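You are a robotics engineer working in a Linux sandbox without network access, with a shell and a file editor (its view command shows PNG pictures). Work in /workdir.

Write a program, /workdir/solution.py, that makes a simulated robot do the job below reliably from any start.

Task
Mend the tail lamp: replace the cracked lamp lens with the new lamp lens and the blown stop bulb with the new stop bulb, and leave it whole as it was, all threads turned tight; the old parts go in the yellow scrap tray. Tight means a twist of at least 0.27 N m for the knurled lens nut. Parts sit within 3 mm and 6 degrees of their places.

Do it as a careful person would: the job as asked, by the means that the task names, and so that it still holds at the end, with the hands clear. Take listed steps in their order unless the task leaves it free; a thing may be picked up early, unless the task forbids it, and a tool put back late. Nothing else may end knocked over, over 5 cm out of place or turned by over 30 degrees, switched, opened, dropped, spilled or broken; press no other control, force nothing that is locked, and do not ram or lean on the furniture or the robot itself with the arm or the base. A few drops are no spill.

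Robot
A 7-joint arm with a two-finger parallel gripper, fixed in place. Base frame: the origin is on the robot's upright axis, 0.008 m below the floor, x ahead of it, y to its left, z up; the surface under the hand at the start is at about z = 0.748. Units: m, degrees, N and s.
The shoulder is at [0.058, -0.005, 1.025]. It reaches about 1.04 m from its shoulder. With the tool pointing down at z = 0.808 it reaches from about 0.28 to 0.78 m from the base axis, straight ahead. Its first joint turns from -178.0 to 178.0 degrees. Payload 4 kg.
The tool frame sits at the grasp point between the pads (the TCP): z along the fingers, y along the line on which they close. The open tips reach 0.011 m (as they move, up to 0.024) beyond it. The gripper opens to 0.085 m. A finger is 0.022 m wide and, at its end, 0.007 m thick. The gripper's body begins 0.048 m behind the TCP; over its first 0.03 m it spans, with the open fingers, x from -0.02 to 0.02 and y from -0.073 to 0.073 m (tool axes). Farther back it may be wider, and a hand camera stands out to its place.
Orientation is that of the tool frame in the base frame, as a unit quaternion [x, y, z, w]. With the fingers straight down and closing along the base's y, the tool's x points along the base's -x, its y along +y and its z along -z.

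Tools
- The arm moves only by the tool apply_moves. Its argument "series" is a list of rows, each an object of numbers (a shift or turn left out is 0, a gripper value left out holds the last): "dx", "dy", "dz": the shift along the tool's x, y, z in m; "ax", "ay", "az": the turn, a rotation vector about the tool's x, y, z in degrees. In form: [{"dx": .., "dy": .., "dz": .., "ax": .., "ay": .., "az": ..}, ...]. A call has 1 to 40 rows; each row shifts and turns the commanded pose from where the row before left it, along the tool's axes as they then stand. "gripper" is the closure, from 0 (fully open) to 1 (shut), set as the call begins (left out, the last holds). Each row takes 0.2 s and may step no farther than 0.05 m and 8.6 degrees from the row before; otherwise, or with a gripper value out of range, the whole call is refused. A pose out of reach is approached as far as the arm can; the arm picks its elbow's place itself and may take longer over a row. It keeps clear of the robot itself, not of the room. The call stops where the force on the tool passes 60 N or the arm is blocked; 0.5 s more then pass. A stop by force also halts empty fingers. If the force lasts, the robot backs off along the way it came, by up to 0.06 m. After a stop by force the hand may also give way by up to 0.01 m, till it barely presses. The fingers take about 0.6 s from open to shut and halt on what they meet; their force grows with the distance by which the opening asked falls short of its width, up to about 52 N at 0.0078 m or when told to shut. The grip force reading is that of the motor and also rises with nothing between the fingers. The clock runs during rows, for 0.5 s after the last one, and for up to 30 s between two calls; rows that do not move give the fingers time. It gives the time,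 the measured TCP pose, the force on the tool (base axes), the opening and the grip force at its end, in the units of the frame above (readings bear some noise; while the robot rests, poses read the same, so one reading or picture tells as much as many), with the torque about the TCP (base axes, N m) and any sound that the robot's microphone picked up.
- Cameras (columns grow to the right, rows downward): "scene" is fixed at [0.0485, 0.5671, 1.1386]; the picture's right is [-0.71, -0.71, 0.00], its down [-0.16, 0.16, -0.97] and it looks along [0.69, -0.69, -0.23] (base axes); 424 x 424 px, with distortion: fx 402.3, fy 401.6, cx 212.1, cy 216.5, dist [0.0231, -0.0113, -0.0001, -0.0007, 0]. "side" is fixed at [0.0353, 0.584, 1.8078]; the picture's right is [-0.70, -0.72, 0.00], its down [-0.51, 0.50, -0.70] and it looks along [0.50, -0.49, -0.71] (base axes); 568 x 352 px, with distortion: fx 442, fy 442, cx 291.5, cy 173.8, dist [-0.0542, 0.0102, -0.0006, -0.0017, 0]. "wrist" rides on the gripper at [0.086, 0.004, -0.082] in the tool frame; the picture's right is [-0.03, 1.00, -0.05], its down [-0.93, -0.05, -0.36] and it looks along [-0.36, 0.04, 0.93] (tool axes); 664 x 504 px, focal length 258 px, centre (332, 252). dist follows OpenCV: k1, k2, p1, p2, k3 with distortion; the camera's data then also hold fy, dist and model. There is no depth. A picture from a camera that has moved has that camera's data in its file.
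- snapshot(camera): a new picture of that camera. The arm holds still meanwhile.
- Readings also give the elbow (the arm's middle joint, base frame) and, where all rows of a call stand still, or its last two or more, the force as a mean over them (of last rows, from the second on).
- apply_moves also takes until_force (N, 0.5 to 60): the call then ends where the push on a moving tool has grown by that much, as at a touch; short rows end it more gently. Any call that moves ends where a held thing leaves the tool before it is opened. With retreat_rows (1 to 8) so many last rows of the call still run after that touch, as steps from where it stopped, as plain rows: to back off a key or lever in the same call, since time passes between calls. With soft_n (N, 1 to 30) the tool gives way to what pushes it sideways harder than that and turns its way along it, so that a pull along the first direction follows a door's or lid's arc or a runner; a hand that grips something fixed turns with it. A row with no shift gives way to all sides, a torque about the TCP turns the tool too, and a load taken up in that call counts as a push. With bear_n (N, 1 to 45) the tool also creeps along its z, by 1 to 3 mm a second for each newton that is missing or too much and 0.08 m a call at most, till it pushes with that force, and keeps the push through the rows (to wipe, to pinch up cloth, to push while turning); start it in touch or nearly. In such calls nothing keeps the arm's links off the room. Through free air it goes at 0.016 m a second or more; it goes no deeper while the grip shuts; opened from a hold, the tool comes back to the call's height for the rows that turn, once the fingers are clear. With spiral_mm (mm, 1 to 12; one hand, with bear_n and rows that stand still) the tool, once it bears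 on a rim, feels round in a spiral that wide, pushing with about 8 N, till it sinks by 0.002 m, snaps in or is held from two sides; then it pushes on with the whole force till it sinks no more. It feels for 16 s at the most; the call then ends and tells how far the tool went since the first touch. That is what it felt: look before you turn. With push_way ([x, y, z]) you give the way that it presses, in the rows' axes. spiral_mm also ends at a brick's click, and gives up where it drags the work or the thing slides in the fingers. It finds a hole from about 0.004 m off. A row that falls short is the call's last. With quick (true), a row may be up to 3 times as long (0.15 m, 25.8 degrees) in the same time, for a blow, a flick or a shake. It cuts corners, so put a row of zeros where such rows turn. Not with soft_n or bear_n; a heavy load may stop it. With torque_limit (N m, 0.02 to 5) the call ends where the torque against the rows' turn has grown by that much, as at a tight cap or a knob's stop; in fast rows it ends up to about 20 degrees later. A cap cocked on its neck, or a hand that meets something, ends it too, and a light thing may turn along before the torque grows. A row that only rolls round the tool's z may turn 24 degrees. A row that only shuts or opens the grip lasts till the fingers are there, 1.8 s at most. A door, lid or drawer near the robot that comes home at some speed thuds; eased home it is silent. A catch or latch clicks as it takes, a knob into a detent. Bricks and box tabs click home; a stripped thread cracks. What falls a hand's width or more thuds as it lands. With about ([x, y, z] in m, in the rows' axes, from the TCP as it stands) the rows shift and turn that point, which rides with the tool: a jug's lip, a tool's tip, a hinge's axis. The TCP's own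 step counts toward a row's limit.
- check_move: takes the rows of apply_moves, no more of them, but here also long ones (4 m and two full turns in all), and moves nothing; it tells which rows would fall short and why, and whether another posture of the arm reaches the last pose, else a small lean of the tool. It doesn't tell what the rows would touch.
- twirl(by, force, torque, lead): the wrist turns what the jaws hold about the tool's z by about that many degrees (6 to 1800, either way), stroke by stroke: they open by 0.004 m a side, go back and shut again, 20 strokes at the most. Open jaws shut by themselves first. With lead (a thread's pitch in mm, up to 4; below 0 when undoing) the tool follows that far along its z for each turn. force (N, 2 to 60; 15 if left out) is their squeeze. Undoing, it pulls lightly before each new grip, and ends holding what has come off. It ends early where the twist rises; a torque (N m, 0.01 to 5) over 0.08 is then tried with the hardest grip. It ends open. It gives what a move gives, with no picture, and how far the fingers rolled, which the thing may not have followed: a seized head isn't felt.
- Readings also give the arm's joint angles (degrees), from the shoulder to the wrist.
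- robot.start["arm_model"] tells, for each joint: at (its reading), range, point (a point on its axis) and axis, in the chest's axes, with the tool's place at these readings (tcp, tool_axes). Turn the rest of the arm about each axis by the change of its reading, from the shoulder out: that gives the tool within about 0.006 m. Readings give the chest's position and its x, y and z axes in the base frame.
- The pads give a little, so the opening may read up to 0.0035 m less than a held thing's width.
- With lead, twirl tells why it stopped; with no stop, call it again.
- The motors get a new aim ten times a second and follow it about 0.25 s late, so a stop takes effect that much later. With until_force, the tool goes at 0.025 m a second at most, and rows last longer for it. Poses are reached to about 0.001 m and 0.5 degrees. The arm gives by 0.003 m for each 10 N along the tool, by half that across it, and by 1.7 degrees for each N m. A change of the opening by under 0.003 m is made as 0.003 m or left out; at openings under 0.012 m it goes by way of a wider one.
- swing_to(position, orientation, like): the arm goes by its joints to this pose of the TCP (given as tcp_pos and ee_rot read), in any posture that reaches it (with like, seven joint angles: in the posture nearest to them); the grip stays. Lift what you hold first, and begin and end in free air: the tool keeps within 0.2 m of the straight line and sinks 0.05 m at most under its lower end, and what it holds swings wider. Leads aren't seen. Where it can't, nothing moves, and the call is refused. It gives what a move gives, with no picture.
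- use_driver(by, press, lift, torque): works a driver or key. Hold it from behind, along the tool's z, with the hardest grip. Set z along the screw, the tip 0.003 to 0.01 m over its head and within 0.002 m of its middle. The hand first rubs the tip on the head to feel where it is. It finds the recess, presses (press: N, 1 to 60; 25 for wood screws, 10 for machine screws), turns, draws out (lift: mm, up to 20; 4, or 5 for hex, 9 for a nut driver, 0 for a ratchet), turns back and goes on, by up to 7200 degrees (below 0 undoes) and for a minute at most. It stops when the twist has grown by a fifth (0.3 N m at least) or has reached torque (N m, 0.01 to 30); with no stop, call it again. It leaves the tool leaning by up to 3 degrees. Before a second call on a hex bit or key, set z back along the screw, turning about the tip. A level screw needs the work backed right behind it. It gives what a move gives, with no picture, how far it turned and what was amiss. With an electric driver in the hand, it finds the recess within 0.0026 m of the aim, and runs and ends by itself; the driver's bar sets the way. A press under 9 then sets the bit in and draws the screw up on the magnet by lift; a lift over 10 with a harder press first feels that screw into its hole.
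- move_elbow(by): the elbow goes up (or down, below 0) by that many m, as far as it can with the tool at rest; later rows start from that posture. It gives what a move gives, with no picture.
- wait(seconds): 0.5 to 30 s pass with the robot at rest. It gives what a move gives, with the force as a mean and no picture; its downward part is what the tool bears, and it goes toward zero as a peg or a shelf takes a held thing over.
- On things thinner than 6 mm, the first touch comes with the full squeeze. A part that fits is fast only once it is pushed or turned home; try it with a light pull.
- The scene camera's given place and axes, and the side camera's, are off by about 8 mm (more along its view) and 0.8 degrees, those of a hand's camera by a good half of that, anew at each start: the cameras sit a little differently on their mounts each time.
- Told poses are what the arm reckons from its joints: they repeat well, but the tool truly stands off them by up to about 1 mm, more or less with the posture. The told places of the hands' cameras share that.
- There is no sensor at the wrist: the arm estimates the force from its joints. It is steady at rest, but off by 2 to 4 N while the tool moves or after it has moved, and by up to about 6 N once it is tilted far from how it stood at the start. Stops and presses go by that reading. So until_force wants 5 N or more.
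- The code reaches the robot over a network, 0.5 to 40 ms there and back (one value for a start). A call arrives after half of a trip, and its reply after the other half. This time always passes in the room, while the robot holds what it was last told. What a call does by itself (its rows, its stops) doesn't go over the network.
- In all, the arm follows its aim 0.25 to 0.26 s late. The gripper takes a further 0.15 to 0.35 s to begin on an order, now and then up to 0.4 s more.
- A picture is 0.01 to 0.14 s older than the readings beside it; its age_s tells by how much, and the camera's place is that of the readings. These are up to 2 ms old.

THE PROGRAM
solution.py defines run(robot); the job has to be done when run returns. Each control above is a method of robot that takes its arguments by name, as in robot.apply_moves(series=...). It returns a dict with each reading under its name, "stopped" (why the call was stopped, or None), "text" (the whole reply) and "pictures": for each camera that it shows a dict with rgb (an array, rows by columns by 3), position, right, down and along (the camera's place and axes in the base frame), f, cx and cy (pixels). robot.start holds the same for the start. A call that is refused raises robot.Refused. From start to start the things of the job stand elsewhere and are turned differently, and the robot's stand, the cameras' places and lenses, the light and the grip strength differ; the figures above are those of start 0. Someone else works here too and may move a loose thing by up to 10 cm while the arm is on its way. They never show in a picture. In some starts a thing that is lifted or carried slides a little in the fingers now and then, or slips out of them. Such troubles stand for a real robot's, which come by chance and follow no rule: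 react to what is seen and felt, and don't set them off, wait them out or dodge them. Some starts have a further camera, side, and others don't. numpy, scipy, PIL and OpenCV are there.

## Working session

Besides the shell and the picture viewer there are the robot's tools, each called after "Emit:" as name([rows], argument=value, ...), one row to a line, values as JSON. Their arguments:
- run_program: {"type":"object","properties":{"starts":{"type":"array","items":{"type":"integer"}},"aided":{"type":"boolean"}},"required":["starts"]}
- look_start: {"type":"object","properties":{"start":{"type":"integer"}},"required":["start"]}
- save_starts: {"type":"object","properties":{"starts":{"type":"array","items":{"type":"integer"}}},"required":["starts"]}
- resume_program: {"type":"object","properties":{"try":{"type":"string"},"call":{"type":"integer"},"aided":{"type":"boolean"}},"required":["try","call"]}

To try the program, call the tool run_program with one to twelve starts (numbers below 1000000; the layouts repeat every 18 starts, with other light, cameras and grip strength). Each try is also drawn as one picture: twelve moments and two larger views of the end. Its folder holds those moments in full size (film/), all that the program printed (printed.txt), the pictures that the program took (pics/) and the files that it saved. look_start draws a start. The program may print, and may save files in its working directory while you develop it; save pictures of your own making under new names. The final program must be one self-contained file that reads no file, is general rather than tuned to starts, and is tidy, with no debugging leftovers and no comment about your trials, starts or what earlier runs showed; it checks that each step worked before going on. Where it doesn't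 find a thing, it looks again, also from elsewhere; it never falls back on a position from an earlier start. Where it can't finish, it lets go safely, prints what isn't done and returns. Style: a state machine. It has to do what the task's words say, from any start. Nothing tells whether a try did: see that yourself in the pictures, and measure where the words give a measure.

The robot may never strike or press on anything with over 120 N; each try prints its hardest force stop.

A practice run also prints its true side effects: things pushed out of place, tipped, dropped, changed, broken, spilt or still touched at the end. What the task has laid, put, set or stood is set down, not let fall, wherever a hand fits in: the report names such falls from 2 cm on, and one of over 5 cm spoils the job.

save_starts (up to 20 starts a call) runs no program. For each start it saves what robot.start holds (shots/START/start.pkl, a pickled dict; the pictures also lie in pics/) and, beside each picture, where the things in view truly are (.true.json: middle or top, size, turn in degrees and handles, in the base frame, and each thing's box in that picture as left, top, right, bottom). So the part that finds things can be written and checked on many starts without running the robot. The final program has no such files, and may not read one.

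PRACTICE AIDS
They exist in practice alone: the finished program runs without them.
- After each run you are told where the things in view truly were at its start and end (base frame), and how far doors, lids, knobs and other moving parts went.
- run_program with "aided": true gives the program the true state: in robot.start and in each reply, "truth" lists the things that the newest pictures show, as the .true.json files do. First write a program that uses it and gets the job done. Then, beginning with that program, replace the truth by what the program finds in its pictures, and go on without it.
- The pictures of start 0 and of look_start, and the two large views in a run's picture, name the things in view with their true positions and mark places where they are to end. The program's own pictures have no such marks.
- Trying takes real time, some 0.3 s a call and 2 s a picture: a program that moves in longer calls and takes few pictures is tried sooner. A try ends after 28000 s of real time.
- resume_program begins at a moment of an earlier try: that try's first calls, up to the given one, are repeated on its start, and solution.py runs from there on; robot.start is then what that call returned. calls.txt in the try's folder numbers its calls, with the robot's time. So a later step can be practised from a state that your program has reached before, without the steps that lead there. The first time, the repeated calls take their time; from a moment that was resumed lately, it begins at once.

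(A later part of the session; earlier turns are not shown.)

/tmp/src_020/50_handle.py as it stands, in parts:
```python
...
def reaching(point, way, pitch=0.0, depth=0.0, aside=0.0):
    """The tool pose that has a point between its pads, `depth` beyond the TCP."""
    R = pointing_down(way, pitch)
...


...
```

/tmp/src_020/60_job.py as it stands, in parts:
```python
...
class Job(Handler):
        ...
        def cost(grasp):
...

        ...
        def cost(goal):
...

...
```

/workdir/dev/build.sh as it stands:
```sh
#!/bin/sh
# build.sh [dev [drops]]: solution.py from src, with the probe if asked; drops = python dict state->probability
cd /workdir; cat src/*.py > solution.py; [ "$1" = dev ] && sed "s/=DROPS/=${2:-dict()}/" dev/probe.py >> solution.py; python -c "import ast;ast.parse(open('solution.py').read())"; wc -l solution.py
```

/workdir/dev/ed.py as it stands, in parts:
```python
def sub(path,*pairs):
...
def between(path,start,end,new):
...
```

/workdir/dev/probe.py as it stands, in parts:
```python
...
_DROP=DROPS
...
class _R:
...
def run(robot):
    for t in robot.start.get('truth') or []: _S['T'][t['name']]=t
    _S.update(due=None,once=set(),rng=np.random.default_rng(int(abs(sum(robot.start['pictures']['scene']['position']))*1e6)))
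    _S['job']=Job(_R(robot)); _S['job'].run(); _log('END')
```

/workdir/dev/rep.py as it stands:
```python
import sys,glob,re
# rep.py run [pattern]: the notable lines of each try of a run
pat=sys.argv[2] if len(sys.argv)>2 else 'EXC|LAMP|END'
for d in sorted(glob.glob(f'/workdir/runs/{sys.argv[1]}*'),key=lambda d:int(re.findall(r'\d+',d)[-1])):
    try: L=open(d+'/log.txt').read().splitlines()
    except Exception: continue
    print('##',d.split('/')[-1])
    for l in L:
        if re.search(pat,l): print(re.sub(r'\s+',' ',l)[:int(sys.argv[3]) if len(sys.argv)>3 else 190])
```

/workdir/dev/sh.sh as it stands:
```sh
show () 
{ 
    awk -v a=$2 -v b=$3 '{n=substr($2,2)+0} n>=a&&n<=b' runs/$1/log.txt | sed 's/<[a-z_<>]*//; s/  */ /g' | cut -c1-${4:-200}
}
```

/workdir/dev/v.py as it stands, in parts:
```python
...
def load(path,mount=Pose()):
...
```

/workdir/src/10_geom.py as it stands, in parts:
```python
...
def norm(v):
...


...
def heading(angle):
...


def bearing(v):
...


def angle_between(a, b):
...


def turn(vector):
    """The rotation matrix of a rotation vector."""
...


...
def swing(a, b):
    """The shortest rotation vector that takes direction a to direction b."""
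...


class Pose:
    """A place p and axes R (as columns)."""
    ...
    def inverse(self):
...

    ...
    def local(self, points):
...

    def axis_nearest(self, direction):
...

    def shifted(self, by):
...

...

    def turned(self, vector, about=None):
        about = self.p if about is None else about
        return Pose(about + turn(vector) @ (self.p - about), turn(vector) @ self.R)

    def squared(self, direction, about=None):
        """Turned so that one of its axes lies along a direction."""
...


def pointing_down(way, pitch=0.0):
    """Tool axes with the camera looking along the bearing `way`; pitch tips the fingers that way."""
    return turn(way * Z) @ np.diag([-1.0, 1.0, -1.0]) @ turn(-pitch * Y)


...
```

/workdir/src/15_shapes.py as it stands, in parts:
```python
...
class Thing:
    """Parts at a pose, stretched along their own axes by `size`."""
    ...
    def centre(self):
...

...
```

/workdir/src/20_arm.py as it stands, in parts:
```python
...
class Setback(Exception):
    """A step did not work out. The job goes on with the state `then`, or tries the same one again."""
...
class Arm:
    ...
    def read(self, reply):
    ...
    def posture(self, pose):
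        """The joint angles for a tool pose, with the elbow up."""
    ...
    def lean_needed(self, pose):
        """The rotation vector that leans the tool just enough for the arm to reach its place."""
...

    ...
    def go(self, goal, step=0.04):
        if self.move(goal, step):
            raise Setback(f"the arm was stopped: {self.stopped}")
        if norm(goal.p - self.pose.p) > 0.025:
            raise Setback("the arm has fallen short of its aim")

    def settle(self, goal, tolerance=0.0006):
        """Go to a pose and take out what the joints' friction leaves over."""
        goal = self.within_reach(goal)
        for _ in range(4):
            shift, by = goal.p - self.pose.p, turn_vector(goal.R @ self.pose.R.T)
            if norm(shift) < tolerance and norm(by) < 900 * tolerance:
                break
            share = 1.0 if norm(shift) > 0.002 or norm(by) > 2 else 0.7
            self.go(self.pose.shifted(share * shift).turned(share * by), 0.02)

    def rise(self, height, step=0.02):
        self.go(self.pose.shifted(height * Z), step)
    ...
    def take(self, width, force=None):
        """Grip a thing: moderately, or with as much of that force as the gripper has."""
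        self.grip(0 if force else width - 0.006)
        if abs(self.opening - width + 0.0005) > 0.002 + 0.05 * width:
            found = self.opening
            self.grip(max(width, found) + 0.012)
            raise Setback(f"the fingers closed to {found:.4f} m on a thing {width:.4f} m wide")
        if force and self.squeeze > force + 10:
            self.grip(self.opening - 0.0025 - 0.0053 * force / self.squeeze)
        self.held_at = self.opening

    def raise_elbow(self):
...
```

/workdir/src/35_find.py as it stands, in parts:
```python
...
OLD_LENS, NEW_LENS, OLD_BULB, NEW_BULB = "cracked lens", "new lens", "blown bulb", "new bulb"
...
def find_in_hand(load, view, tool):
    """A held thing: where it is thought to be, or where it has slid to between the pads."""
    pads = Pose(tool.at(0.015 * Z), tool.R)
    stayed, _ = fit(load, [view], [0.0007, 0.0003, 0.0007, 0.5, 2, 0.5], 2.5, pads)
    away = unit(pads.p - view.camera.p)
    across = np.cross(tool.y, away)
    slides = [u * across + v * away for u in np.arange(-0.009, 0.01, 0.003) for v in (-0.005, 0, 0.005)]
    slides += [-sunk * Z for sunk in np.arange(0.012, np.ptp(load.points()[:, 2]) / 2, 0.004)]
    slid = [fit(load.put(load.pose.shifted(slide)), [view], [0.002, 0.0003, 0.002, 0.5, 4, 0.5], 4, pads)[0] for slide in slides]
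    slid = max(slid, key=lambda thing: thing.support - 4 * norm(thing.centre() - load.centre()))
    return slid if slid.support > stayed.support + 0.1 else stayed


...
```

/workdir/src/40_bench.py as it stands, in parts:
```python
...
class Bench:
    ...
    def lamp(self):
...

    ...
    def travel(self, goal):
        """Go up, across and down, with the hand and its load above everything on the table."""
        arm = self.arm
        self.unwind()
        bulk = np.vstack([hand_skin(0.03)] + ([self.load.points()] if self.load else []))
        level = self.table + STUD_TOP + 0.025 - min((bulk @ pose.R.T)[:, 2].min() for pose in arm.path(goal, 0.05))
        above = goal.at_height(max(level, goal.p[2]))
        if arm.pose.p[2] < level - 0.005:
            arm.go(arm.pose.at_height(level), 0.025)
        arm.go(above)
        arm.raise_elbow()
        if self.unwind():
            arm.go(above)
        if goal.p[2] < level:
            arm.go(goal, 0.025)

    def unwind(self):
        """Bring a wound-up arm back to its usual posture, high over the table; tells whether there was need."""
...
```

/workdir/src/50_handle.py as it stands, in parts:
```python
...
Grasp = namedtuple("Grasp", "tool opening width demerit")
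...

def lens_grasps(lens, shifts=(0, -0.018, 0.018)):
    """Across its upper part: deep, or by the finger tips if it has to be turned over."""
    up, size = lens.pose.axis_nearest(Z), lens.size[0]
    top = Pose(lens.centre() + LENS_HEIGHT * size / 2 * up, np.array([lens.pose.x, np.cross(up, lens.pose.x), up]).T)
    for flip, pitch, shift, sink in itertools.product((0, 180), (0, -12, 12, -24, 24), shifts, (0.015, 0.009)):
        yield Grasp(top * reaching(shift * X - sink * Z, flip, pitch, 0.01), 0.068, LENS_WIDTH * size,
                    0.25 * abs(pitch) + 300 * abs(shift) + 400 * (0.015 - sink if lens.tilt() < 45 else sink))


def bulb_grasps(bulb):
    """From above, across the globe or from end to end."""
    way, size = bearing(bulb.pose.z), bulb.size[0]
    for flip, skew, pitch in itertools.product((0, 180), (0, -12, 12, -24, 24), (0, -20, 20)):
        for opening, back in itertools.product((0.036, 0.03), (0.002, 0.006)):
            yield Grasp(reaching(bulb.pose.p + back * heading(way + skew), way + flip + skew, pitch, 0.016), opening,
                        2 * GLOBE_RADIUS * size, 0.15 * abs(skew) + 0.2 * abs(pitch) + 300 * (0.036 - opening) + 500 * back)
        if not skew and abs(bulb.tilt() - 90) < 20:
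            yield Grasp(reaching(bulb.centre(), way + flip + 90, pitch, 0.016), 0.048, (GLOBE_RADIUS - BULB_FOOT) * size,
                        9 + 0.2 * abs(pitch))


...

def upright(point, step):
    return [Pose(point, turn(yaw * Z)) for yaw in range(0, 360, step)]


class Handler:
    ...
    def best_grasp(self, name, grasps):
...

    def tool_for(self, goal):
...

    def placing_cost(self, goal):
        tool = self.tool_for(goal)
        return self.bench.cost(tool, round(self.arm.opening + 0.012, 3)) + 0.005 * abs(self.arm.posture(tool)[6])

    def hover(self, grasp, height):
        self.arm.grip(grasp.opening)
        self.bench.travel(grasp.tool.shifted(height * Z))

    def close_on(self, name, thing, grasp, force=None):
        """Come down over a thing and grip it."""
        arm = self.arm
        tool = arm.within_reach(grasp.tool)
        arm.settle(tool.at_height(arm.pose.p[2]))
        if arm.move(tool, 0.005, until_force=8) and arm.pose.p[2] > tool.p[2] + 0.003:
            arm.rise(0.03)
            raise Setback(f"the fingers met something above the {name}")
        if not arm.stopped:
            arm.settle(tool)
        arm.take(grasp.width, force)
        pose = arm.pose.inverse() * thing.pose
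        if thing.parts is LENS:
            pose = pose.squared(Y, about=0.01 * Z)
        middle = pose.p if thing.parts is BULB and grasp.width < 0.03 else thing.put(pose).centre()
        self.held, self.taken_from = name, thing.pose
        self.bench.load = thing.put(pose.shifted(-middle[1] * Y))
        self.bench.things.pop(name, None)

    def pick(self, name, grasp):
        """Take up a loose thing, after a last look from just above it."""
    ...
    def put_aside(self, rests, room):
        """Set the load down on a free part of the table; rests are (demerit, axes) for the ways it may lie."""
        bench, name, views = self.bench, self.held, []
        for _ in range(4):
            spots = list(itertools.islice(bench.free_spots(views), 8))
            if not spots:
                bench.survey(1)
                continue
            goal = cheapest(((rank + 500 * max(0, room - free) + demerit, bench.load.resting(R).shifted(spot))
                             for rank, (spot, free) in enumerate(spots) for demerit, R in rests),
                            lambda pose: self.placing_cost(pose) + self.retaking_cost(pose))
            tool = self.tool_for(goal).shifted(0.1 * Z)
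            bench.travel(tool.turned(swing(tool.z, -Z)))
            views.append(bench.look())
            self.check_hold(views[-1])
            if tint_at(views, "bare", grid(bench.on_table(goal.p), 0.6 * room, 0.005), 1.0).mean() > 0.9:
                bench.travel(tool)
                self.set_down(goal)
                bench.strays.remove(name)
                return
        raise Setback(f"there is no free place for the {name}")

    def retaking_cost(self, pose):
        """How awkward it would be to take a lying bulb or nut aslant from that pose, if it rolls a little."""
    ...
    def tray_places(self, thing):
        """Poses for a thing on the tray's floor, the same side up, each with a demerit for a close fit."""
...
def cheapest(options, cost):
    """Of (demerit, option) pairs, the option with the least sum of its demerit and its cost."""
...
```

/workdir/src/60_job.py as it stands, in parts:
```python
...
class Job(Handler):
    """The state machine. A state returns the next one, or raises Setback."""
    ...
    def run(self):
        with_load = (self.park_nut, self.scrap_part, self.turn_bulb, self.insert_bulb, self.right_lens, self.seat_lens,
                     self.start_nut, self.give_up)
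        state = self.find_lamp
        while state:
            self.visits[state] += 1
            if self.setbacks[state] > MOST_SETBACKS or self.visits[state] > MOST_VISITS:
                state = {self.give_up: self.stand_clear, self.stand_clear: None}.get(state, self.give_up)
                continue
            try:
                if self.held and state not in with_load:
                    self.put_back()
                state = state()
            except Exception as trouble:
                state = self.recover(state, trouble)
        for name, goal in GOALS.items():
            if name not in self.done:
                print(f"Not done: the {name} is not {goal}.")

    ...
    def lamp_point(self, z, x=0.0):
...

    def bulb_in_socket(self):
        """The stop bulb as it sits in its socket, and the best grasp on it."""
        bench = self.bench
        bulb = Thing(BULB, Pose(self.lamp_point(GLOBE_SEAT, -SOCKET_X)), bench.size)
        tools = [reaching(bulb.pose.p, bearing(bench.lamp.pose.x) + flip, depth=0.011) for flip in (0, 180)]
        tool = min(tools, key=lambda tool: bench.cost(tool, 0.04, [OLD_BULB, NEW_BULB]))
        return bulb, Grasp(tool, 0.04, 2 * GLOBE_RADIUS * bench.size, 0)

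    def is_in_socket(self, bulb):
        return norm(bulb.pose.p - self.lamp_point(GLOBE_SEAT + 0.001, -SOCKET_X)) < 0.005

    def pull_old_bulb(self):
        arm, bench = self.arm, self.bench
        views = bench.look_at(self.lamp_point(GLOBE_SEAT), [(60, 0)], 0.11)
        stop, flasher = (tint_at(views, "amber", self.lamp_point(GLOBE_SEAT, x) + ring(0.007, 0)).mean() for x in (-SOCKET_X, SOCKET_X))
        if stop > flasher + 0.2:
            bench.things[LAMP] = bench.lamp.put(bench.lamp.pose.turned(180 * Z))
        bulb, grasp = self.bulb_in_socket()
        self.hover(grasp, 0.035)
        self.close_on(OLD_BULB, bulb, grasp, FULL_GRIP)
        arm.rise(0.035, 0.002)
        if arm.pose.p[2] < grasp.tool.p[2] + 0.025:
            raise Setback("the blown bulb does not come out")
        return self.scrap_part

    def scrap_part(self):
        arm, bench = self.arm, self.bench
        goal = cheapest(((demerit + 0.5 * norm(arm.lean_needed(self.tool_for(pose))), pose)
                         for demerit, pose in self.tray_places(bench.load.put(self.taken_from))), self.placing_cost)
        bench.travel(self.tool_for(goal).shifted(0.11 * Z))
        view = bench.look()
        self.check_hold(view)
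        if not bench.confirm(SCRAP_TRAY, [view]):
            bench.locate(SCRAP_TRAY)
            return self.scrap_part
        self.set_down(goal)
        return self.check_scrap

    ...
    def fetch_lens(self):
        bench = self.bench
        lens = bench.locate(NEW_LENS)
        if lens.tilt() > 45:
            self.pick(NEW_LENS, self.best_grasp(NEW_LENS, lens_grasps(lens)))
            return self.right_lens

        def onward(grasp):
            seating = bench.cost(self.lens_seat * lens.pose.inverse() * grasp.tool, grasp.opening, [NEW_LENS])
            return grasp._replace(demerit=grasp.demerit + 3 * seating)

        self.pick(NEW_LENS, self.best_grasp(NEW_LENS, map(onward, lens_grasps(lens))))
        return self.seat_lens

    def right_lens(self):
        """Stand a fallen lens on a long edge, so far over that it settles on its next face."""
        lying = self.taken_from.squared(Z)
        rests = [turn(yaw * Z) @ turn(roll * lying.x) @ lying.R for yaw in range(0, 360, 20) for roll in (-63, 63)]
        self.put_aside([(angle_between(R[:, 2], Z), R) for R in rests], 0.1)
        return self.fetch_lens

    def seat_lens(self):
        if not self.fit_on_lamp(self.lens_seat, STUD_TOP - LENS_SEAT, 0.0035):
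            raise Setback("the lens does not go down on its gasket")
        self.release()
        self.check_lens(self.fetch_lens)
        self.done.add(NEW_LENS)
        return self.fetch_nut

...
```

```bash
cd /workdir && python - <<'E'
exec(open('dev/ed.py').read())
sub('src/20_arm.py','''        if norm(goal.p - self.pose.p) > 0.025:
            raise Setback("the arm has fallen short of its aim")

''','''
    def check_arrival(self, goal, tolerance):
        if norm(goal.p - self.pose.p) > tolerance:
            raise Setback("the arm has fallen short of its aim")

''','''            self.go(self.pose.shifted(share * shift).turned(share * by), 0.02)
''','''            self.go(self.pose.shifted(share * shift).turned(share * by), 0.02)
        self.check_arrival(goal, 0.006)
''','if abs(self.opening - width + 0.0005) > 0.002 + 0.05 * width:','if not -0.0025 - 0.045 * width < self.opening - width < 0.2 * width:',
'self.held_at = self.opening\n','self.held_at = min(self.opening, width - 0.0005)\n')
sub('src/40_bench.py','''            arm.go(goal, 0.025)
''','''            arm.go(goal, 0.025)
        arm.check_arrival(goal, 0.025)
''')
between('src/50_handle.py','def lens_grasps(','def bulb_grasps(','''def lens_grasps(lens, shifts=(0, -0.018, 0.018), rolls=(0,)):
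    """Across its upper part: deep, or, with the hand rolled to one side, by the finger tips."""
    up, size = lens.pose.axis_nearest(Z), lens.size[0]
    top = Pose(lens.centre() + LENS_HEIGHT * size / 2 * up, np.array([lens.pose.x, np.cross(up, lens.pose.x), up]).T)
    for flip, pitch, shift, roll, sink in itertools.product((0, 180), (0, -12, 12, -24, 24), shifts, rolls, (0.015, 0.009)):
        tool = top * Pose(shift * X - sink * Z, turn(roll * X)) * reaching(0 * Z, flip, pitch, 0.01)
        yield Grasp(tool, 0.068, LENS_WIDTH * size, 0.25 * abs(pitch) + 300 * abs(shift) + 400 * (sink if roll else 0.015 - sink))


''')
sub('src/50_handle.py','''        if thing.parts is LENS:
            pose = pose.squared(Y, about=0.01 * Z)
        middle = pose.p if thing.parts is BULB and grasp.width < 0.03 else thing.put(pose).centre()
        self.held, self.taken_from = name, thing.pose
        self.bench.load = thing.put(pose.shifted(-middle[1] * Y))
''','''        self.held, self.taken_from = name, thing.pose
        self.bench.load = centred(thing.put(pose), arm.opening)
''','''def upright(''','''def centred(load, opening):
    """A thing in the tool's frame, shifted as the closing pads shift it."""
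    points = np.vstack([np.linspace(part.points, part.points[::-1], 60).reshape(-1, 3) for part in load.bodies])
    return load


def upright(''')
E
grep -n "squared" src/*.py | cut -c1-140
```

```text
src/10_geom.py:93:    def squared(self, direction, about=None):
src/50_handle.py:189:        level = thing.pose.squared(Z).R if thing.parts is LENS else thing.pose.R
src/60_job.py:297:        lying = self.taken_from.squared(Z)
```

```bash
cd /workdir && python - <<'E'
exec(open('dev/ed.py').read())
between('src/50_handle.py','def centred(','def upright(','')
sub('src/50_handle.py','''        pose = arm.pose.inverse() * thing.pose
        self.held, self.taken_from = name, thing.pose
        self.bench.load = centred(thing.put(pose), arm.opening)
''','''        middle = thing.pose.p if thing.parts is BULB and grasp.width < 0.03 else thing.centre()
        off_centre = arm.pose.local([*middle[:2], thing.points()[:, 2].max() - 0.012])[1]
        self.held, self.taken_from = name, thing.pose
        self.bench.load = thing.put((arm.pose.inverse() * thing.pose).shifted(-off_centre * Y))
''','''        return self.bench.cost(tool, round(self.arm.opening + 0.012, 3)) + 0.005 * abs(self.arm.posture(tool)[6])
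''','''        return (self.bench.cost(tool, round(self.arm.opening + 0.012, 3)) + 0.5 * norm(self.arm.lean_needed(tool))
                + 0.005 * abs(self.arm.posture(tool)[6]))
''')
between('src/10_geom.py','    def squared(','def pointing_down','''    def levelled(self):
        """Turned so that one of its axes is upright."""
        return self.turned(swing(self.axis_nearest(Z), Z))


''')
sub('src/10_geom.py','''    def turned(self, vector, about=None):
        about = self.p if about is None else about
        return Pose(about + turn(vector) @ (self.p - about), turn(vector) @ self.R)
''','''    def turned(self, vector):
        return Pose(self.p, turn(vector) @ self.R)
''')
sub('src/50_handle.py','thing.pose.squared(Z).R','thing.pose.levelled().R')
sub('src/35_find.py','[0.0007, 0.0003, 0.0007, 0.5, 2, 0.5]','[0.0007, 0.0003, 0.0007, 1, 2, 0.5]','[0.002, 0.0003, 0.002, 0.5, 4, 0.5]','[0.002, 0.0003, 0.002, 3 if load.parts is LENS else 0.5, 4, 0.5]')
between('src/60_job.py','    def bulb_in_socket(','    def is_in_socket','''    def bulb_in_socket(self, lean=0.0):
        """The stop bulb as it sits in its socket, and the best grasp on it. With the hand leaning out, the arm pulls harder."""
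        bench = self.bench
        bulb = Thing(BULB, Pose(self.lamp_point(GLOBE_SEAT, -SOCKET_X)), bench.size)
        leaning = bulb.pose.turned(lean * heading(bench.ahead - 90))
        tools = [leaning * reaching(0 * Z, bearing(bench.lamp.pose.x) + flip, depth=0.011) for flip in (0, 180)]
        tool = min(tools, key=lambda tool: bench.cost(tool, 0.04, [OLD_BULB, NEW_BULB]))
        return bulb, Grasp(tool, 0.04, 2 * GLOBE_RADIUS * bench.size, 0)

''')
sub('src/60_job.py','''        bulb, grasp = self.bulb_in_socket()
        self.hover(grasp, 0.035)
        self.close_on(OLD_BULB''','''        bulb, grasp = self.bulb_in_socket(17 if self.setbacks[self.pull_old_bulb] else 0)
        self.hover(grasp, 0.035)
        self.close_on(OLD_BULB''','''        goal = cheapest(((demerit + 0.5 * norm(arm.lean_needed(self.tool_for(pose))), pose)
                         for demerit, pose in self.tray_places(bench.load.put(self.taken_from))), self.placing_cost)
''','''        goal = cheapest(((demerit + 0.5 * norm(arm.lean_needed(self.tool_for(pose))), pose)
                         for demerit, pose in self.tray_places(bench.load.put(self.taken_from))), self.placing_cost)
''','''            self.pick(NEW_LENS, self.best_grasp(NEW_LENS, lens_grasps(lens)))
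''','''            rolls = [roll for roll in (-16, 16) if roll * lens.pose.y[2] > -8]
            self.pick(NEW_LENS, self.best_grasp(NEW_LENS, lens_grasps(lens, rolls=rolls)))
''','''            return self.right_lens
''','''            return self.stand_lens
''','self.insert_bulb, self.right_lens,','self.insert_bulb, self.stand_lens,',
'raise Setback("the lens does not go down on its gasket")','raise Setback("the lens does not go down on its gasket", self.stand_lens)')
between('src/60_job.py','    def right_lens(','    def seat_lens','''    def stand_lens(self):
        """Set the lens on the table: a fallen one on a long edge, so far over that it settles on its next face."""
        level = self.taken_from.levelled()
        rolls = (0,) if level.z[2] > 0.5 else (-70, 70)
        rests = [turn(yaw * Z) @ turn(roll * level.x) @ level.R for yaw in range(0, 360, 20) for roll in rolls]
        self.put_aside([(angle_between(R[:, 2], Z), R) for R in rests], 0.1)
        return self.fetch_lens

''')
# undo the extra lean term in placing_cost for the tray (it has its own); keep it strong for the table
sub('src/50_handle.py','''        return (self.bench.cost(tool, round(self.arm.opening + 0.012, 3)) + 0.5 * norm(self.arm.lean_needed(tool))
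                + 0.005 * abs(self.arm.posture(tool)[6]))
''','''        return self.bench.cost(tool, round(self.arm.opening + 0.012, 3)) + 0.005 * abs(self.arm.posture(tool)[6])

    def placing_lean(self, goal):
        return norm(self.arm.lean_needed(self.tool_for(goal)))
''','lambda pose: self.placing_cost(pose) + self.retaking_cost(pose))','lambda pose: self.placing_cost(pose) + 4 * self.placing_lean(pose) + self.retaking_cost(pose))')
sub('src/60_job.py','0.5 * norm(arm.lean_needed(self.tool_for(pose)))','0.5 * self.placing_lean(pose)','''    def scrap_part(self):
        arm, bench = self.arm, self.bench
''','''    def scrap_part(self):
        bench = self.bench
''')
sub('dev/probe.py',"_S['job']=Job(_R(robot)); ","j=_S['job']=Job(_R(robot)); j.setbacks[j.pull_old_bulb]=_DROP.get('lean',0); ")
E
grep -n "turned(.*about" src/*.py; sh dev/build.sh dev "dict(lean=1,fetch_lens=1,fetch_nut=1,delay=(1.5,4))"
```

```text
1674 solution.py
```

Emit:
run_program(starts=[69,72,64,63], aided=true)

```text
start 69: the program ran to its end; ended at 944 s after 567 calls; force stops 0; side effects: none; picture: runs/032_start69/film.png
truly, at the start (base frame, m): new lamp lens middle [0.728, 0.375, 0.758], turned 139.0 degrees; new stop bulb middle [0.691, 0.236, 0.743], turned 58.0 degrees; knurled lens nut middle [0.666, 0.02, 0.827], turned -80.0 degrees; cracked lamp lens middle [0.666, 0.02, 0.791], turned -80.0 degrees; yellow scrap tray top [0.75, -0.214, 0.737], turned -81.0 degrees; bulb holder block middle [0.561, 0.18, 0.739], turned -108.0 degrees
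truly, at the end (base frame, m): new lamp lens middle [0.666, 0.02, 0.791], turned -80.0 degrees; new stop bulb middle [0.66, 0.055, 0.792], turned 65.0 degrees; knurled lens nut middle [0.666, 0.02, 0.827], turned -135.0 degrees; cracked lamp lens middle [0.75, -0.23, 0.762], turned 128.0 degrees; blown stop bulb middle [0.783, -0.136, 0.756], turned -163.0 degrees; yellow scrap tray top [0.75, -0.214, 0.737], turned -81.0 degrees; yellow scrap tray middle [0.75, -0.214, 0.748], turned -81.0 degrees; bulb holder block middle [0.561, 0.181, 0.739], turned -108.0 degrees
seat_lens: it slipped out of the fingers
start_nut: it slipped out of the fingers

start 72: the program ran to its end; ended at 731 s after 413 calls; force stops 0; side effects: none; picture: runs/032_start72/film.png
truly, at the start (base frame, m): new lamp lens middle [0.73, 0.198, 0.773], turned 142.0 degrees; new stop bulb middle [0.535, 0.001, 0.759], turned -139.0 degrees; knurled lens nut middle [0.713, -0.002, 0.84], turned -76.0 degrees; cracked lamp lens middle [0.713, -0.002, 0.806], turned -76.0 degrees; yellow scrap tray top [0.796, -0.263, 0.753], turned -80.0 degrees; yellow scrap tray middle [0.796, -0.263, 0.764], turned -80.0 degrees
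truly, at the end (base frame, m): new lamp lens middle [0.713, -0.002, 0.806], turned -76.0 degrees; new stop bulb middle [0.705, 0.031, 0.806], turned 69.0 degrees; knurled lens nut middle [0.713, -0.002, 0.84], turned 121.0 degrees; cracked lamp lens middle [0.792, -0.257, 0.778], turned 130.0 degrees; blown stop bulb middle [0.802, -0.184, 0.772], turned -130.0 degrees; yellow scrap tray top [0.796, -0.263, 0.753], turned -80.0 degrees; yellow scrap tray middle [0.796, -0.263, 0.764], turned -80.0 degrees
seat_lens: it slipped out of the fingers
start_nut: it slipped out of the fingers

start 64: the program ran to its end; ended at 793 s after 454 calls; force stops 0; side effects: none; picture: runs/032_start64/film.png
truly, at the start (base frame, m): new lamp lens middle [0.738, -0.014, 0.769], turned 78.0 degrees; new stop bulb middle [0.695, -0.115, 0.754], turned 83.0 degrees; knurled lens nut middle [0.641, -0.224, 0.835], turned -98.0 degrees; cracked lamp lens middle [0.641, -0.224, 0.801], turned -98.0 degrees; yellow scrap tray top [0.622, -0.487, 0.748], turned -83.0 degrees; bulb holder block middle [0.629, 0.052, 0.75], turned -142.0 degrees
truly, at the end (base frame, m): new lamp lens middle [0.642, -0.224, 0.801], turned -98.0 degrees; new stop bulb middle [0.646, -0.19, 0.801], turned 33.0 degrees; knurled lens nut middle [0.641, -0.224, 0.835], turned -45.0 degrees; cracked lamp lens middle [0.607, -0.473, 0.773], turned 127.0 degrees; blown stop bulb middle [0.584, -0.552, 0.767], turned -120.0 degrees; yellow scrap tray top [0.622, -0.487, 0.748], turned -83.0 degrees; yellow scrap tray middle [0.622, -0.487, 0.76], turned -83.0 degrees
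seat_lens: it slipped out of the fingers
fetch_lens: it slipped out of the fingers
start_nut: it slipped out of the fingers

start 63: the program ran to its end; ended at 902 s after 554 calls; force stops 0; side effects: none; picture: runs/032_start63/film.png
truly, at the start (base frame, m): new lamp lens middle [0.656, 0.369, 0.761], turned 42.0 degrees; new stop bulb middle [0.553, -0.022, 0.746], turned -166.0 degrees; knurled lens nut middle [0.7, -0.003, 0.828], turned -83.0 degrees; cracked lamp lens middle [0.7, -0.003, 0.793], turned -83.0 degrees; yellow scrap tray top [0.764, -0.287, 0.739], turned -76.0 degrees
truly, at the end (base frame, m): new lamp lens middle [0.7, -0.004, 0.793], turned -83.0 degrees; new stop bulb middle [0.696, 0.031, 0.794], turned 68.0 degrees; knurled lens nut middle [0.7, -0.003, 0.828], turned 150.0 degrees; cracked lamp lens middle [0.73, -0.272, 0.765], turned 104.0 degrees; blown stop bulb middle [0.774, -0.207, 0.758], turned -163.0 degrees; yellow scrap tray top [0.764, -0.287, 0.739], turned -76.0 degrees; yellow scrap tray middle [0.764, -0.287, 0.75], turned -76.0 degrees; leaflet middle [0.934, 0.02, 0.877], turned -83.0 degrees; bulb holder block middle [0.677, 0.224, 0.741], turned -52.0 degrees
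seat_lens: it slipped out of the fingers
fetch_lens: the new lens does not sit in the fingers as it should
fetch_lens: it slipped out of the fingers
start_nut: it slipped out of the fingers
fetch_nut: it slipped out of the fingers
```

```bash
cd /workdir && cp -r src /tmp/src_032; for r in 032_start64 032_start63; do echo "## $r"; grep -B3 -E "EXC fetch_(lens|nut)" runs/$r/log.txt | grep -v LOOK | sed 's/<[a-z_<>]*//; s/  */ /g; s/ Tz [-0-9.]*//; s/ q \[[^]]*\]//' | cut -c1-200; done; python dev/rep.py 032 'STATE (stand_lens|park_nut)' 40 | tr '\n' ';'
```

```text
## 032_start64
 485.6 #277 close_on 12 {'until_force': 8} [737. -14.3 788. ] F [-1.5, 1.1, 2.2] w 0.0683 0.0 
 487.0 #278 rest 1 {'gripper': 0.475} [736.9 -14.4 788. ] F [-1.4, 1.0, 2.2] w 0.0507 63.0 
 488.3 #279 rise 5 [737.1 -14. 826.5] F [-1.8, 0.9, -0.7] w 0.0445 0.3 stopped in row 5: the held thing left the tool; the commanded pose is now the measured one
 488.3 #279 EXC fetch_lens Dropped('it slipped out of the fingers') 
## 032_start63
 432.1 #242 rise 5 [653.5 367. 821.1] F [0.1, 0.2, -1.3] w 0.0521 0.1 
 432.1 #243 HOLD new lens before err [ 0.4 0.3 -38.4] tilt 0.1/0 after err [ 0.5 -0.4 -13.3] tilt 1.6/0 [ 0.1 -1.4 71.5] sup 0.82
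 432.1 #243 EXC fetch_lens Setback('the new lens does not sit in the fingers as it should') 
--
 635.1 #381 close_on 12 {'until_force': 8} [542.1 97.9 761.5] F [0.6, -0.6, 1.2] w 0.0389 0.1 
 636.9 #382 rest 1 {'gripper': 0.791} [542. 98. 761.4] F [0.7, -0.7, 1.3] w 0.0235 44.2 
 638.1 #383 rise 5 [542. 97.5 793.7] F [-0.4, -1.7, 0.0] w 0.0168 0.0 stopped in row 5: the held thing left the tool; the commanded pose is now the measured one
 638.1 #383 EXC fetch_nut Dropped('it slipped out of the fingers') 
## 032_start63; 162.9 #84 STATE park_nut cpu 15; 574.6 #330 STATE park_nut cpu 122; 700.6 #428 STATE park_nut cpu 142;## 032_start64; 176.1 #87 STATE park_nut cpu 15;## 032_start69; 160.3 #82 STATE park_nut cpu 14; 443.6 #256 STATE stand_lens cpu 86; 511.3 #293 STATE stand_lens cpu 104; 677.4 #394 STATE park_nut cpu 141; 750.0 #453 STATE park_nut cpu 146;## 032_start72; 155.6 #75 STATE park_nut cpu 12; 447.0 #247 STATE stand_lens cpu 94;
```

```bash
cd /workdir && . dev/sh.sh; show 032_start63 238 247 210 | sed 's/ Tz [-0-9.]*//; s/ q \[[^]]*\]//' | grep -v LOOK
```

```text
 427.3 #238 close_on 12 {'until_force': 8} [653.2 366.8 779.3] F [0.4, -0.5, 0.9] w 0.068 0.2 
 428.1 #239 settle 1 [653.1 367.8 781.3] F [2.5, -0.9, 0.6] w 0.068 0.0 
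 428.8 #240 settle 1 [653.5 366.8 780.4] F [1.4, -0.8, 0.4] w 0.068 0.1 
 430.6 #241 rest 1 {'gripper': 0.456} [653.5 366.8 780.5] F [1.2, -0.2, -0.2] w 0.0521 45.1 
 432.1 #242 rise 5 [653.5 367. 821.1] F [0.1, 0.2, -1.3] w 0.0521 0.1 
 432.1 #243 HOLD new lens before err [ 0.4 0.3 -38.4] tilt 0.1/0 after err [ 0.5 -0.4 -13.3] tilt 1.6/0 [ 0.1 -1.4 71.5] sup 0.82
 432.1 #243 EXC fetch_lens Setback('the new lens does not sit in the fingers as it should') 
 434.3 #244 touch_down 7 {'until_force': 6} [653.6 366.9 819.8] F [0.5, 0.3, -1.0] w 0.0451 0.0 stopped in row 1: the held thing left the tool; the commanded pose is now the measured one
 434.3 #244 STATE fetch_lens cpu 84
 435.4 #245 travel 3 [653.5 366.5 880.7] F [0.4, -0.3, -0.1] w 0.0451 0.1 
 438.0 #246 travel 10 [638.2 404.6 962.1] F [1.7, -0.4, -0.4] w 0.0451 0.0 
```

```bash
cd /workdir && python - <<'E'
import glob,re
for d in sorted(glob.glob('runs/027*')+glob.glob('runs/032*')):
    L=open(d+'/log.txt').read().splitlines()
    T=[(float(re.search(r'Tz (\S+)',l)[1]),float(re.search(r' w (\S+)',l)[1])) for l in L if 'roll<tighten_nut' in l]
    g=[re.search(r' w \S+ (\S+)',l)[1] for l in L if 'roll<tighten_nut' in l][:1]
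    print(d[5:],g,sum('STATE tighten' in l for l in L),'held',[t for t,w in T if w<0.03][-6:],'free',[t for t,w in T if w>0.03][-4:])
E
grep -E "LOOK.*(fetch_bulb|insert_bulb)" runs/032_start72/log.txt | awk '{print $4,$5}' | cut -c1-40 | tr '\n' ';'; cat dev/mont.py | head -20
```

```text
027_start65 ['41.0'] 1 held [0.54, 0.69, 0.48, 0.39, 0.34, 0.41] free [-0.01, -0.18, -0.07, -0.17]
027_start66 ['31.3'] 1 held [0.31, 0.29, 0.47, 0.48, 0.49, 0.45] free [0.33, 0.11, 0.09, 0.23]
027_start67 ['95.1'] 1 held [0.58, 0.72, 0.71, 0.84, 1.12, 1.14] free [0.01, 0.04, 0.03, -0.06]
027_start68 ['47.5'] 1 held [0.35, 0.44, 0.67, 0.64] free [0.07, 0.12, 0.04, -0.03]
027_start69 [] 0 held [] free []
027_start70 ['70.2'] 1 held [0.82, 0.8, 0.63, 0.36, 0.15, 0.19] free [-0.07, 0.1, 0.03, 0.01]
027_start71 ['60.7'] 2 held [0.29, 0.33, 0.57, 0.85, 0.61, 0.51] free [-0.03, -0.02, -0.03, 0.01]
027_start72 ['44.9'] 1 held [0.43, 0.28, 0.27, 0.29, 0.59, 0.32] free [-0.02, -0.08, -0.18, -0.2]
027_start73 ['34.9'] 1 held [0.15, 0.18, 0.26, 0.09, 0.05, 0.04] free [-0.14, 0.08, -0.16, 0.03]
027_start74 ['44.0'] 2 held [0.51, 0.46, 0.33, 0.13, 0.33, 0.46] free [0.04, 0.12, 0.2, 0.12]
027_start75 ['31.8'] 1 held [0.25, 0.06, 0.13, 0.14, 0.37, 0.23] free [0.02, 0.05, 0.01, 0.11]
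027_start76 ['48.1'] 1 held [0.32, 0.75, 0.81] free [0.14, 0.28, 0.11, 0.13]
032_start63 ['45.8'] 1 held [0.09, 0.22, 0.2, 0.23, 0.45, 0.3] free [0.06, 0.01, 0.0, -0.09]
032_start64 ['80.5'] 1 held [0.56, 0.36, 0.5, 0.98, 1.06] free [0.18, 0.1, 0.16, 0.19]
032_start69 ['33.7'] 1 held [0.36, 0.55, 0.72, 0.47, 0.42, 0.2] free [-0.05, 0.04, 0.0, 0.1]
032_start72 ['44.8'] 1 held [0.26, 0.28, 0.21, 0.25, 0.43, 0.28] free [-0.11, -0.16, -0.05, -0.13]
23 pick<fetch_bulb<<module><_run_code;24 pick<fetch_bulb<<module><_run_code;25 fit_on_lamp<insert_bulb<<module>;import sys,cv2,numpy as np
# usage: mont.py out cols scale [crop x0,y0,x1,y1|-] files...
out,cols,sc,crop=sys.argv[1],int(sys.argv[2]),float(sys.argv[3]),sys.argv[4]
ims=[]
for f in sys.argv[5:]:
    i=cv2.imread(f)
    if crop!='-':
        a,b,c,d=map(int,crop.split(',')); i=i[b:d,a:c]
    i=cv2.resize(i,None,fx=sc,fy=sc,interpolation=cv2.INTER_CUBIC if sc>1 else cv2.INTER_AREA)
    if ims and i.shape!=ims[0].shape: i=cv2.resize(i,ims[0].shape[1::-1])
    cv2.putText(i,'/'.join(f.split('/')[-2:]).replace('.png','').replace('_start','_'),(3,12),0,0.42,(0,255,0),1)
    ims.append(i)
while len(ims)%cols: ims.append(np.zeros_like(ims[0]))
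cv2.imwrite('/workdir/pics/'+out+'.png',np.vstack([np.hstack(ims[k:k+cols]) for k in range(0,len(ims),cols)]))
```

```bash
cd /workdir && python - <<'E'
import glob,re,numpy as np
for d in sorted(glob.glob('runs/027*')+glob.glob('runs/032*')):
    L=open(d+'/log.txt').read().splitlines()
    T=[(float(re.search(r'Tz (\S+)',l)[1]),float(re.search(r' w (\S+)',l)[1])) for l in L if 'roll<tighten_nut' in l]
    g=[float(re.search(r' w \S+ (\S+)',l)[1]) for l in L if 'roll<tighten_nut' in l][:1]
    if not g or g[0]>46: continue
    h=[t for t,w in T if w<0.03]; f=[t for t,w in T if w>0.03]
    print(d[5:],g,'mean %.2f'%(np.mean(h[1:])-np.mean(f)),' '.join('%d'%round(100*t) for t in h),'| stops',[re.search(r'in row (\d+)',l)[1] if 'stopped' in l else '-' for l in L if 'roll<run_nut_down' in l])
E
. dev/sh.sh; grep -E "tighten_nut|roll<run_nut" runs/027_start73/log.txt | tail -26 | head -20| sed 's/<[a-z_<>]*//; s/  */ /g' | cut -c1-130; python dev/mont.py m1 2 2 232,190,432,390 runs/032_start72/x_023.png runs/032_start72/x_024.png
```

```text
027_start65 [41.0] mean 0.53 38 43 14 35 39 49 54 69 48 39 34 41 | stops ['-', '-', '-', '-', '-', '-', '8']
027_start66 [31.3] mean 0.24 31 31 67 56 41 34 31 29 47 48 49 45 | stops ['15', '-', '-', '-', '-', '-', '-', '11']
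027_start72 [44.9] mean 0.46 43 26 18 34 46 33 43 28 27 29 59 32 | stops ['-', '-', '-', '-', '-', '-', '-', '3']
027_start73 [34.9] mean 0.21 20 23 25 30 20 9 15 18 26 9 5 4 | stops ['-', '-', '-', '-', '-', '-', '-', '10']
027_start74 [44.0] mean 0.14 42 39 17 33 7 21 31 14 22 21 32 48 14 41 39 29 5 33 51 46 33 13 33 46 | stops ['-', '-', '-', '-', '-', '-', '6', '2']
027_start75 [31.8] mean 0.14 37 23 3 16 19 27 25 6 13 14 37 23 | stops ['-', '-', '-', '-', '-', '-', '18']
032_start63 [45.8] mean 0.27 6 13 28 41 33 22 9 22 20 23 45 30 | stops ['-', '-', '-', '-', '-', '-', '11']
032_start69 [33.7] mean 0.37 29 37 28 41 31 26 36 55 72 47 42 20 | stops ['-', '-', '-', '-', '-', '-', '16']
032_start72 [44.8] mean 0.47 7 46 31 55 54 35 26 28 21 25 43 28 | stops ['-', '-', '10', '-', '-', '-', '14']
 614.7 #357 roll 19 {'torque_limit': 0.3} [658.6 -77.8 855.1] F [-0.3, 1.9, -2.0] Tz -0.16 w 0.0224 35.1 q [27, 68, -116] 
 626.8 #361 roll 19 {'torque_limit': 0.3} [658.7 -77.7 854.8] F [-1.4, 1.3, -1.8] Tz 0.08 w 0.0228 35.0 q [26, 67, -116] 
 639.1 #366 roll 19 {'torque_limit': 0.3} [659.1 -77.6 854.3] F [-0.3, 1.5, -1.5] Tz -0.08 w 0.0224 34.6 q [-6, 66, 6] stopped in 
 639.1 #366 STATE tighten_nut cpu 85
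 640.2 #367 rest 1 {'gripper': 0.576} [659.1 -77.6 854.4] F [-0.5, 1.3, -1.4] Tz 0.09 w 0.0355 0.0 q [-6, 66, 7] 
 641.1 #368 roll 2 [659. -77.8 854.9] F [-0.2, 2.2, -0.9] Tz -0.14 w 0.0355 0.1 q [-34, 70, 28] 
 642.4 #369 rest 1 {'gripper': 1.0} [658.9 -77.7 854.5] F [-0.6, 2.4, -0.2] Tz 0.11 w 0.0228 34.9 q [-34, 70, 28] 
 643.1 #370 roll 1 [658.8 -77.7 854.5] F [0.7, 1.6, -1.2] Tz 0.2 w 0.0224 34.9 q [-32, 69, 23] 
 643.8 #371 roll 1 [658.8 -77.7 854.5] F [0.1, 2.4, -0.7] Tz 0.23 w 0.0224 35.0 q [-31, 69, 18] 
 644.5 #372 roll 1 [658.9 -77.7 854.5] F [-0.5, 1.9, -1.9] Tz 0.25 w 0.0228 35.0 q [-29, 68, 12] 
 645.2 #373 roll 1 [659. -77.7 854.5] F [-1.0, 1.3, -1.8] Tz 0.3 w 0.0232 34.7 q [-28, 68, 7] 
 645.9 #374 roll 1 [658.9 -77.7 854.4] F [-0.4, 0.2, -1.4] Tz 0.2 w 0.0232 34.2 q [-26, 68, 2] 
 646.6 #375 roll 1 [658.8 -77.7 854.4] F [-1.0, 0.5, -1.1] Tz 0.09 w 0.0228 34.9 q [-25, 68, -4] 
 647.3 #376 roll 1 [658.8 -77.7 854.4] F [-0.6, 0.8, -0.7] Tz 0.15 w 0.0224 34.6 q [-23, 68, -9] 
 648.0 #377 roll 1 [658.8 -77.6 854.4] F [-0.9, 1.1, -1.6] Tz 0.18 w 0.0228 34.3 q [-22, 67, -14] 
 648.7 #378 roll 1 [658.8 -77.6 854.3] F [-0.5, 2.4, -0.7] Tz 0.26 w 0.0232 34.7 q [-20, 67, -19] 
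 649.4 #379 roll 1 [658.9 -77.7 854.3] F [-0.2, 0.5, -0.9] Tz 0.09 w 0.0232 35.0 q [-19, 66, -24] 
 650.1 #380 roll 1 [658.9 -77.7 854.3] F [0.3, 0.6, 0.2] Tz 0.05 w 0.0228 34.6 q [-17, 66, -30] 
 650.9 #381 roll 1 [658.9 -77.6 854.3] F [-0.7, 1.0, -1.0] Tz 0.04 w 0.0224 34.6 q [-17, 66, -36] 
 652.0 #382 rest 1 {'gripper': 0.576} [658.9 -77.6 854.4] F [-0.8, 1.2, -0.9] Tz 0.0 w 0.0355 0.1 q [-17, 66, -36] 
```

View /workdir/pics/m1.png

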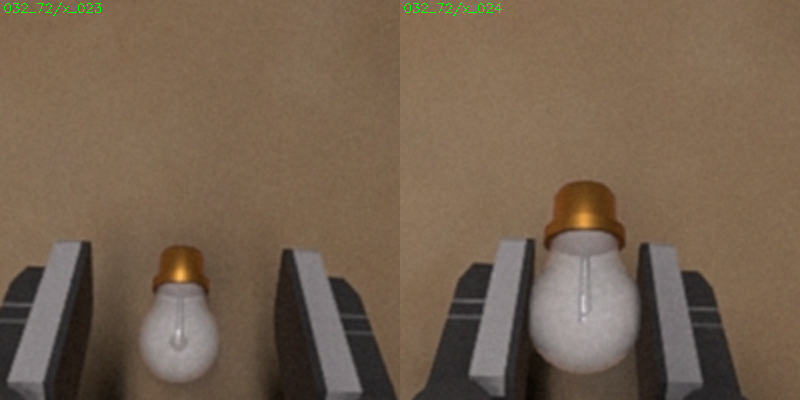

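```bash
cd /workdir && python - <<'E'
import glob,re,numpy as np,pickle
rows={}
for d in sorted(glob.glob('runs/0[123]*')):
    try: L=open(d+'/log.txt').read().splitlines()
    except: continue
    if not any('inspect' in l for l in L): continue
    T=[(float(re.search(r'Tz (\S+)',l)[1]),*map(float,re.search(r' w (\S+) (\S+)',l).groups())) for l in L if 'roll<tighten_nut' in l]
    P=sorted(glob.glob(d+'/x_*.pkl'))
    if not T or not P: continue
    a,b=[pickle.load(open(p,'rb'))['truth']['knurled lens nut'] for p in (P[5],P[-1])]
    k=[k for k in a if 'turn' in k or 'yaw' in k][0]
    s=int(d.split('start')[1]); h=[t for t,w,g in T if w<0.03]
    rows.setdefault(s%18,[]).append('%d:g%d %d° t%.2f'%(s,T[0][2],(a[k]-b[k])%360,np.mean(sorted(h)[-2:])))
for k in sorted(rows): print(k,' | '.join(rows[k]))
print(b)
E
```

```text
0 0:g51 168° t0.15 | 54:g76 175° t0.71 | 72:g44 165° t0.53 | 72:g44 163° t0.55
1 55:g64 172° t0.59 | 73:g34 234° t0.28
2 56:g60 32° t0.75 | 74:g44 13° t0.49
3 39:g55 316° t0.75 | 75:g31 331° t0.37
4 76:g48 332° t0.78
5 59:g51 93° t0.52
6 60:g42 143° t0.70
8 44:g75 11° t0.49
9 45:g69 274° t0.61 | 63:g45 127° t0.43
10 46:g87 257° t0.92 | 64:g80 265° t0.76 | 64:g80 307° t1.02
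11 47:g53 230° t0.47 | 65:g41 195° t0.61
12 48:g55 217° t0.93 | 66:g31 158° t0.61
13 49:g87 69° t0.28 | 67:g95 349° t1.13
14 50:g88 331° t1.03 | 68:g47 243° t0.66
15 51:g91 247° t0.57 | 69:g33 55° t0.64
16 52:g36 257° t0.42 | 70:g70 305° t0.81
17 53:g59 319° t0.93 | 71:g60 359° t0.83
{'name': 'knurled lens nut', 'centre': [0.713, -0.002, 0.84], 'size': [0.024, 0.024, 0.018], 'yaw': 121.0, 'tilt': 0, 'foot_top_z': [0.831, 0.849]}
```

```bash
cd /workdir && cat > solution.py <<'E'
import numpy as np
def run(robot):
    def yaw():
        return [t for t in robot.snapshot(camera='wrist')['truth'] if 'nut' in t['name']][0]['yaw']
    def stroke(n,pace,**k):
        robot.apply_moves(series=[{'dz':0}],gripper=1)
        r=robot.apply_moves(series=[{'az':pace}]*n,**k)
        robot.apply_moves(series=[{'dz':0}],gripper=0.58)
        print(n,pace,k,r['ft_torque'][2],r['stopped'],yaw())
        robot.apply_moves(series=[{'az':-n*pace/4}]*4)
    print(yaw())
    stroke(12,6); stroke(6,12); stroke(3,24); stroke(3,24); stroke(3,24)
    try: stroke(1,72,quick=True)
    except robot.Refused as e: print(e)
    r=robot.twirl(by=60,force=60,torque=0.35,lead=1); print(r['text'][:420],yaw())
E
```

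```text
(no output)
```

Emit:
resume_program(try="027_start73", call=382, aided=true)

```text
start 73: the program ran to its end; ended at 688 s after 30 calls; force stops 0; side effects: the hand isn't clear of lamp nut; picture: runs/033_start73/film.png
truly, at the start (base frame, m): new lamp lens middle [0.835, 0.233, 0.771], turned 38.0 degrees; new stop bulb middle [0.713, 0.045, 0.757], turned 91.0 degrees; knurled lens nut middle [0.659, -0.078, 0.837], turned -87.0 degrees; cracked lamp lens middle [0.659, -0.078, 0.803], turned -87.0 degrees; yellow scrap tray top [0.687, -0.323, 0.751], turned -96.0 degrees; yellow scrap tray middle [0.687, -0.323, 0.763], turned -96.0 degrees; bulb holder block middle [0.54, 0.179, 0.753], turned -87.0 degrees
truly, at the end (base frame, m): new lamp lens middle [0.659, -0.077, 0.803], turned -87.0 degrees; new stop bulb middle [0.657, -0.044, 0.803], turned 53.0 degrees; knurled lens nut middle [0.659, -0.078, 0.836], turned 37.0 degrees; cracked lamp lens middle [0.686, -0.339, 0.776], turned 145.0 degrees; blown stop bulb middle [0.724, -0.266, 0.77], turned 117.0 degrees; yellow scrap tray top [0.687, -0.323, 0.751], turned -96.0 degrees; yellow scrap tray middle [0.687, -0.323, 0.763], turned -96.0 degrees; leaflet middle [0.916, -0.183, 0.871], turned -85.0 degrees; bulb holder block middle [0.54, 0.179, 0.753], turned -87.0 degrees
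39.0
12 6 {} 0.28 None 38.0
6 12 {} 0.27 None 38.0
3 24 {} 0.17 None 38.0
3 24 {} 0.21 None 38.0
3 24 {} 0.35 None 37.0
row 1 steps farther than a row can; nothing moved
t: 688.3
tcp_pos: [0.6596, -0.0772, 0.8541]
ee_rot: [-0.679, 0.734, 0.002, -0.001]
force: [-0.9, 0.9, -1.3]
mean force: [-0.72, 0.61, -2.33]
ft_torque: [-0.23, -0.06, 0.02]
grip_width: 0.0344
grasp_force: 0.0
joint angles: [-18.1, 52.0, -23.2, 64.8, 19.6, 66.9, -99.1]
elbow: [0.3719, -0.108, 1.2859]
chest position: [-0.0, -0.0001, 1.0247]
chest axes: [[1.0, 0.0, 0.0], [0.0, 1.0, 0.0], [0.0, 0.0, 1.0]]
fingers rolled: 37.0
```

```bash
cd /workdir && cat > solution.py <<'E'
import numpy as np
def run(robot):
    def yaw():
        return int([t for t in robot.snapshot(camera='wrist')['truth'] if 'nut' in t['name']][0]['yaw'])
    def steps(n,a): return np.array([robot.apply_moves(series=[{'az':a}])['ft_torque'][2] for _ in range(n)])
    f=steps(40,3); robot.apply_moves(series=[{'az':-24}]*5)
    robot.apply_moves(series=[{'dz':0}],gripper=1); steps(3,3)
    h=steps(40,3)
    print('free',f.mean().round(3),f.std().round(3),'held',h.mean().round(3),h.reshape(4,10).mean(0).round(2),yaw())
    robot.apply_moves(series=[{'dz':0}],gripper=0.58); robot.apply_moves(series=[{'az':-24}]*5)
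    r=robot.twirl(by=60,force=60,torque=0.3,lead=1); print(r['text'].split('fingers rolled')[1][:300],r['stopped'],yaw())
    robot.apply_moves(series=[{'dz':0}],gripper=1)
    print([(float(steps(1,-5)[0]),yaw()) for _ in range(14)])
    print([(float(steps(1,5)[0]),yaw()) for _ in range(18)])
E
```

```text
(no output)
```

Emit:
resume_program(try="027_start73", call=382, aided=true)

```text
start 73: the program ran to its end; ended at 751 s after 155 calls; force stops 0; side effects: lamp nut is still touched; picture: runs/034_start73/film.png
truly, at the start (base frame, m): new lamp lens middle [0.835, 0.233, 0.771], turned 38.0 degrees; new stop bulb middle [0.713, 0.045, 0.757], turned 91.0 degrees; knurled lens nut middle [0.659, -0.078, 0.837], turned -87.0 degrees; cracked lamp lens middle [0.659, -0.078, 0.803], turned -87.0 degrees; yellow scrap tray top [0.687, -0.323, 0.751], turned -96.0 degrees; yellow scrap tray middle [0.687, -0.323, 0.763], turned -96.0 degrees; bulb holder block middle [0.54, 0.179, 0.753], turned -87.0 degrees
truly, at the end (base frame, m): new lamp lens middle [0.659, -0.077, 0.803], turned -87.0 degrees; knurled lens nut middle [0.659, -0.078, 0.836], turned 38.0 degrees; cracked lamp lens middle [0.686, -0.339, 0.776], turned 145.0 degrees; blown stop bulb middle [0.724, -0.266, 0.77], turned 117.0 degrees; yellow scrap tray top [0.687, -0.323, 0.751], turned -96.0 degrees; yellow scrap tray middle [0.687, -0.323, 0.763], turned -96.0 degrees; leaflet middle [0.916, -0.183, 0.871], turned -85.0 degrees; bulb holder block middle [0.54, 0.179, 0.753], turned -87.0 degrees
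free -0.048 0.081 held 0.188 [0.28 0.26 0.18 0.19 0.11 0.02 0.06 0.15 0.25 0.38] 36
: 60.0
strokes: 1 None 36
[(-0.29, 36), (-0.37, 36), (-0.31, 36), (-0.13, 36), (-0.11, 36), (-0.16, 36), (-0.12, 36), (-0.53, 37), (-0.32, 42), (-0.15, 47), (-0.14, 52), (-0.11, 57), (-0.03, 62), (0.14, 68)]
[(-0.12, 63), (-0.08, 58), (-0.02, 54), (0.01, 50), (0.23, 47), (0.19, 44), (0.29, 41), (0.39, 39), (0.33, 39), (0.32, 39), (0.07, 39), (0.03, 39), (0.31, 39), (0.39, 38), (0.42, 38), (0.08, 38), (0.04, 38), (0.07, 38)]
```

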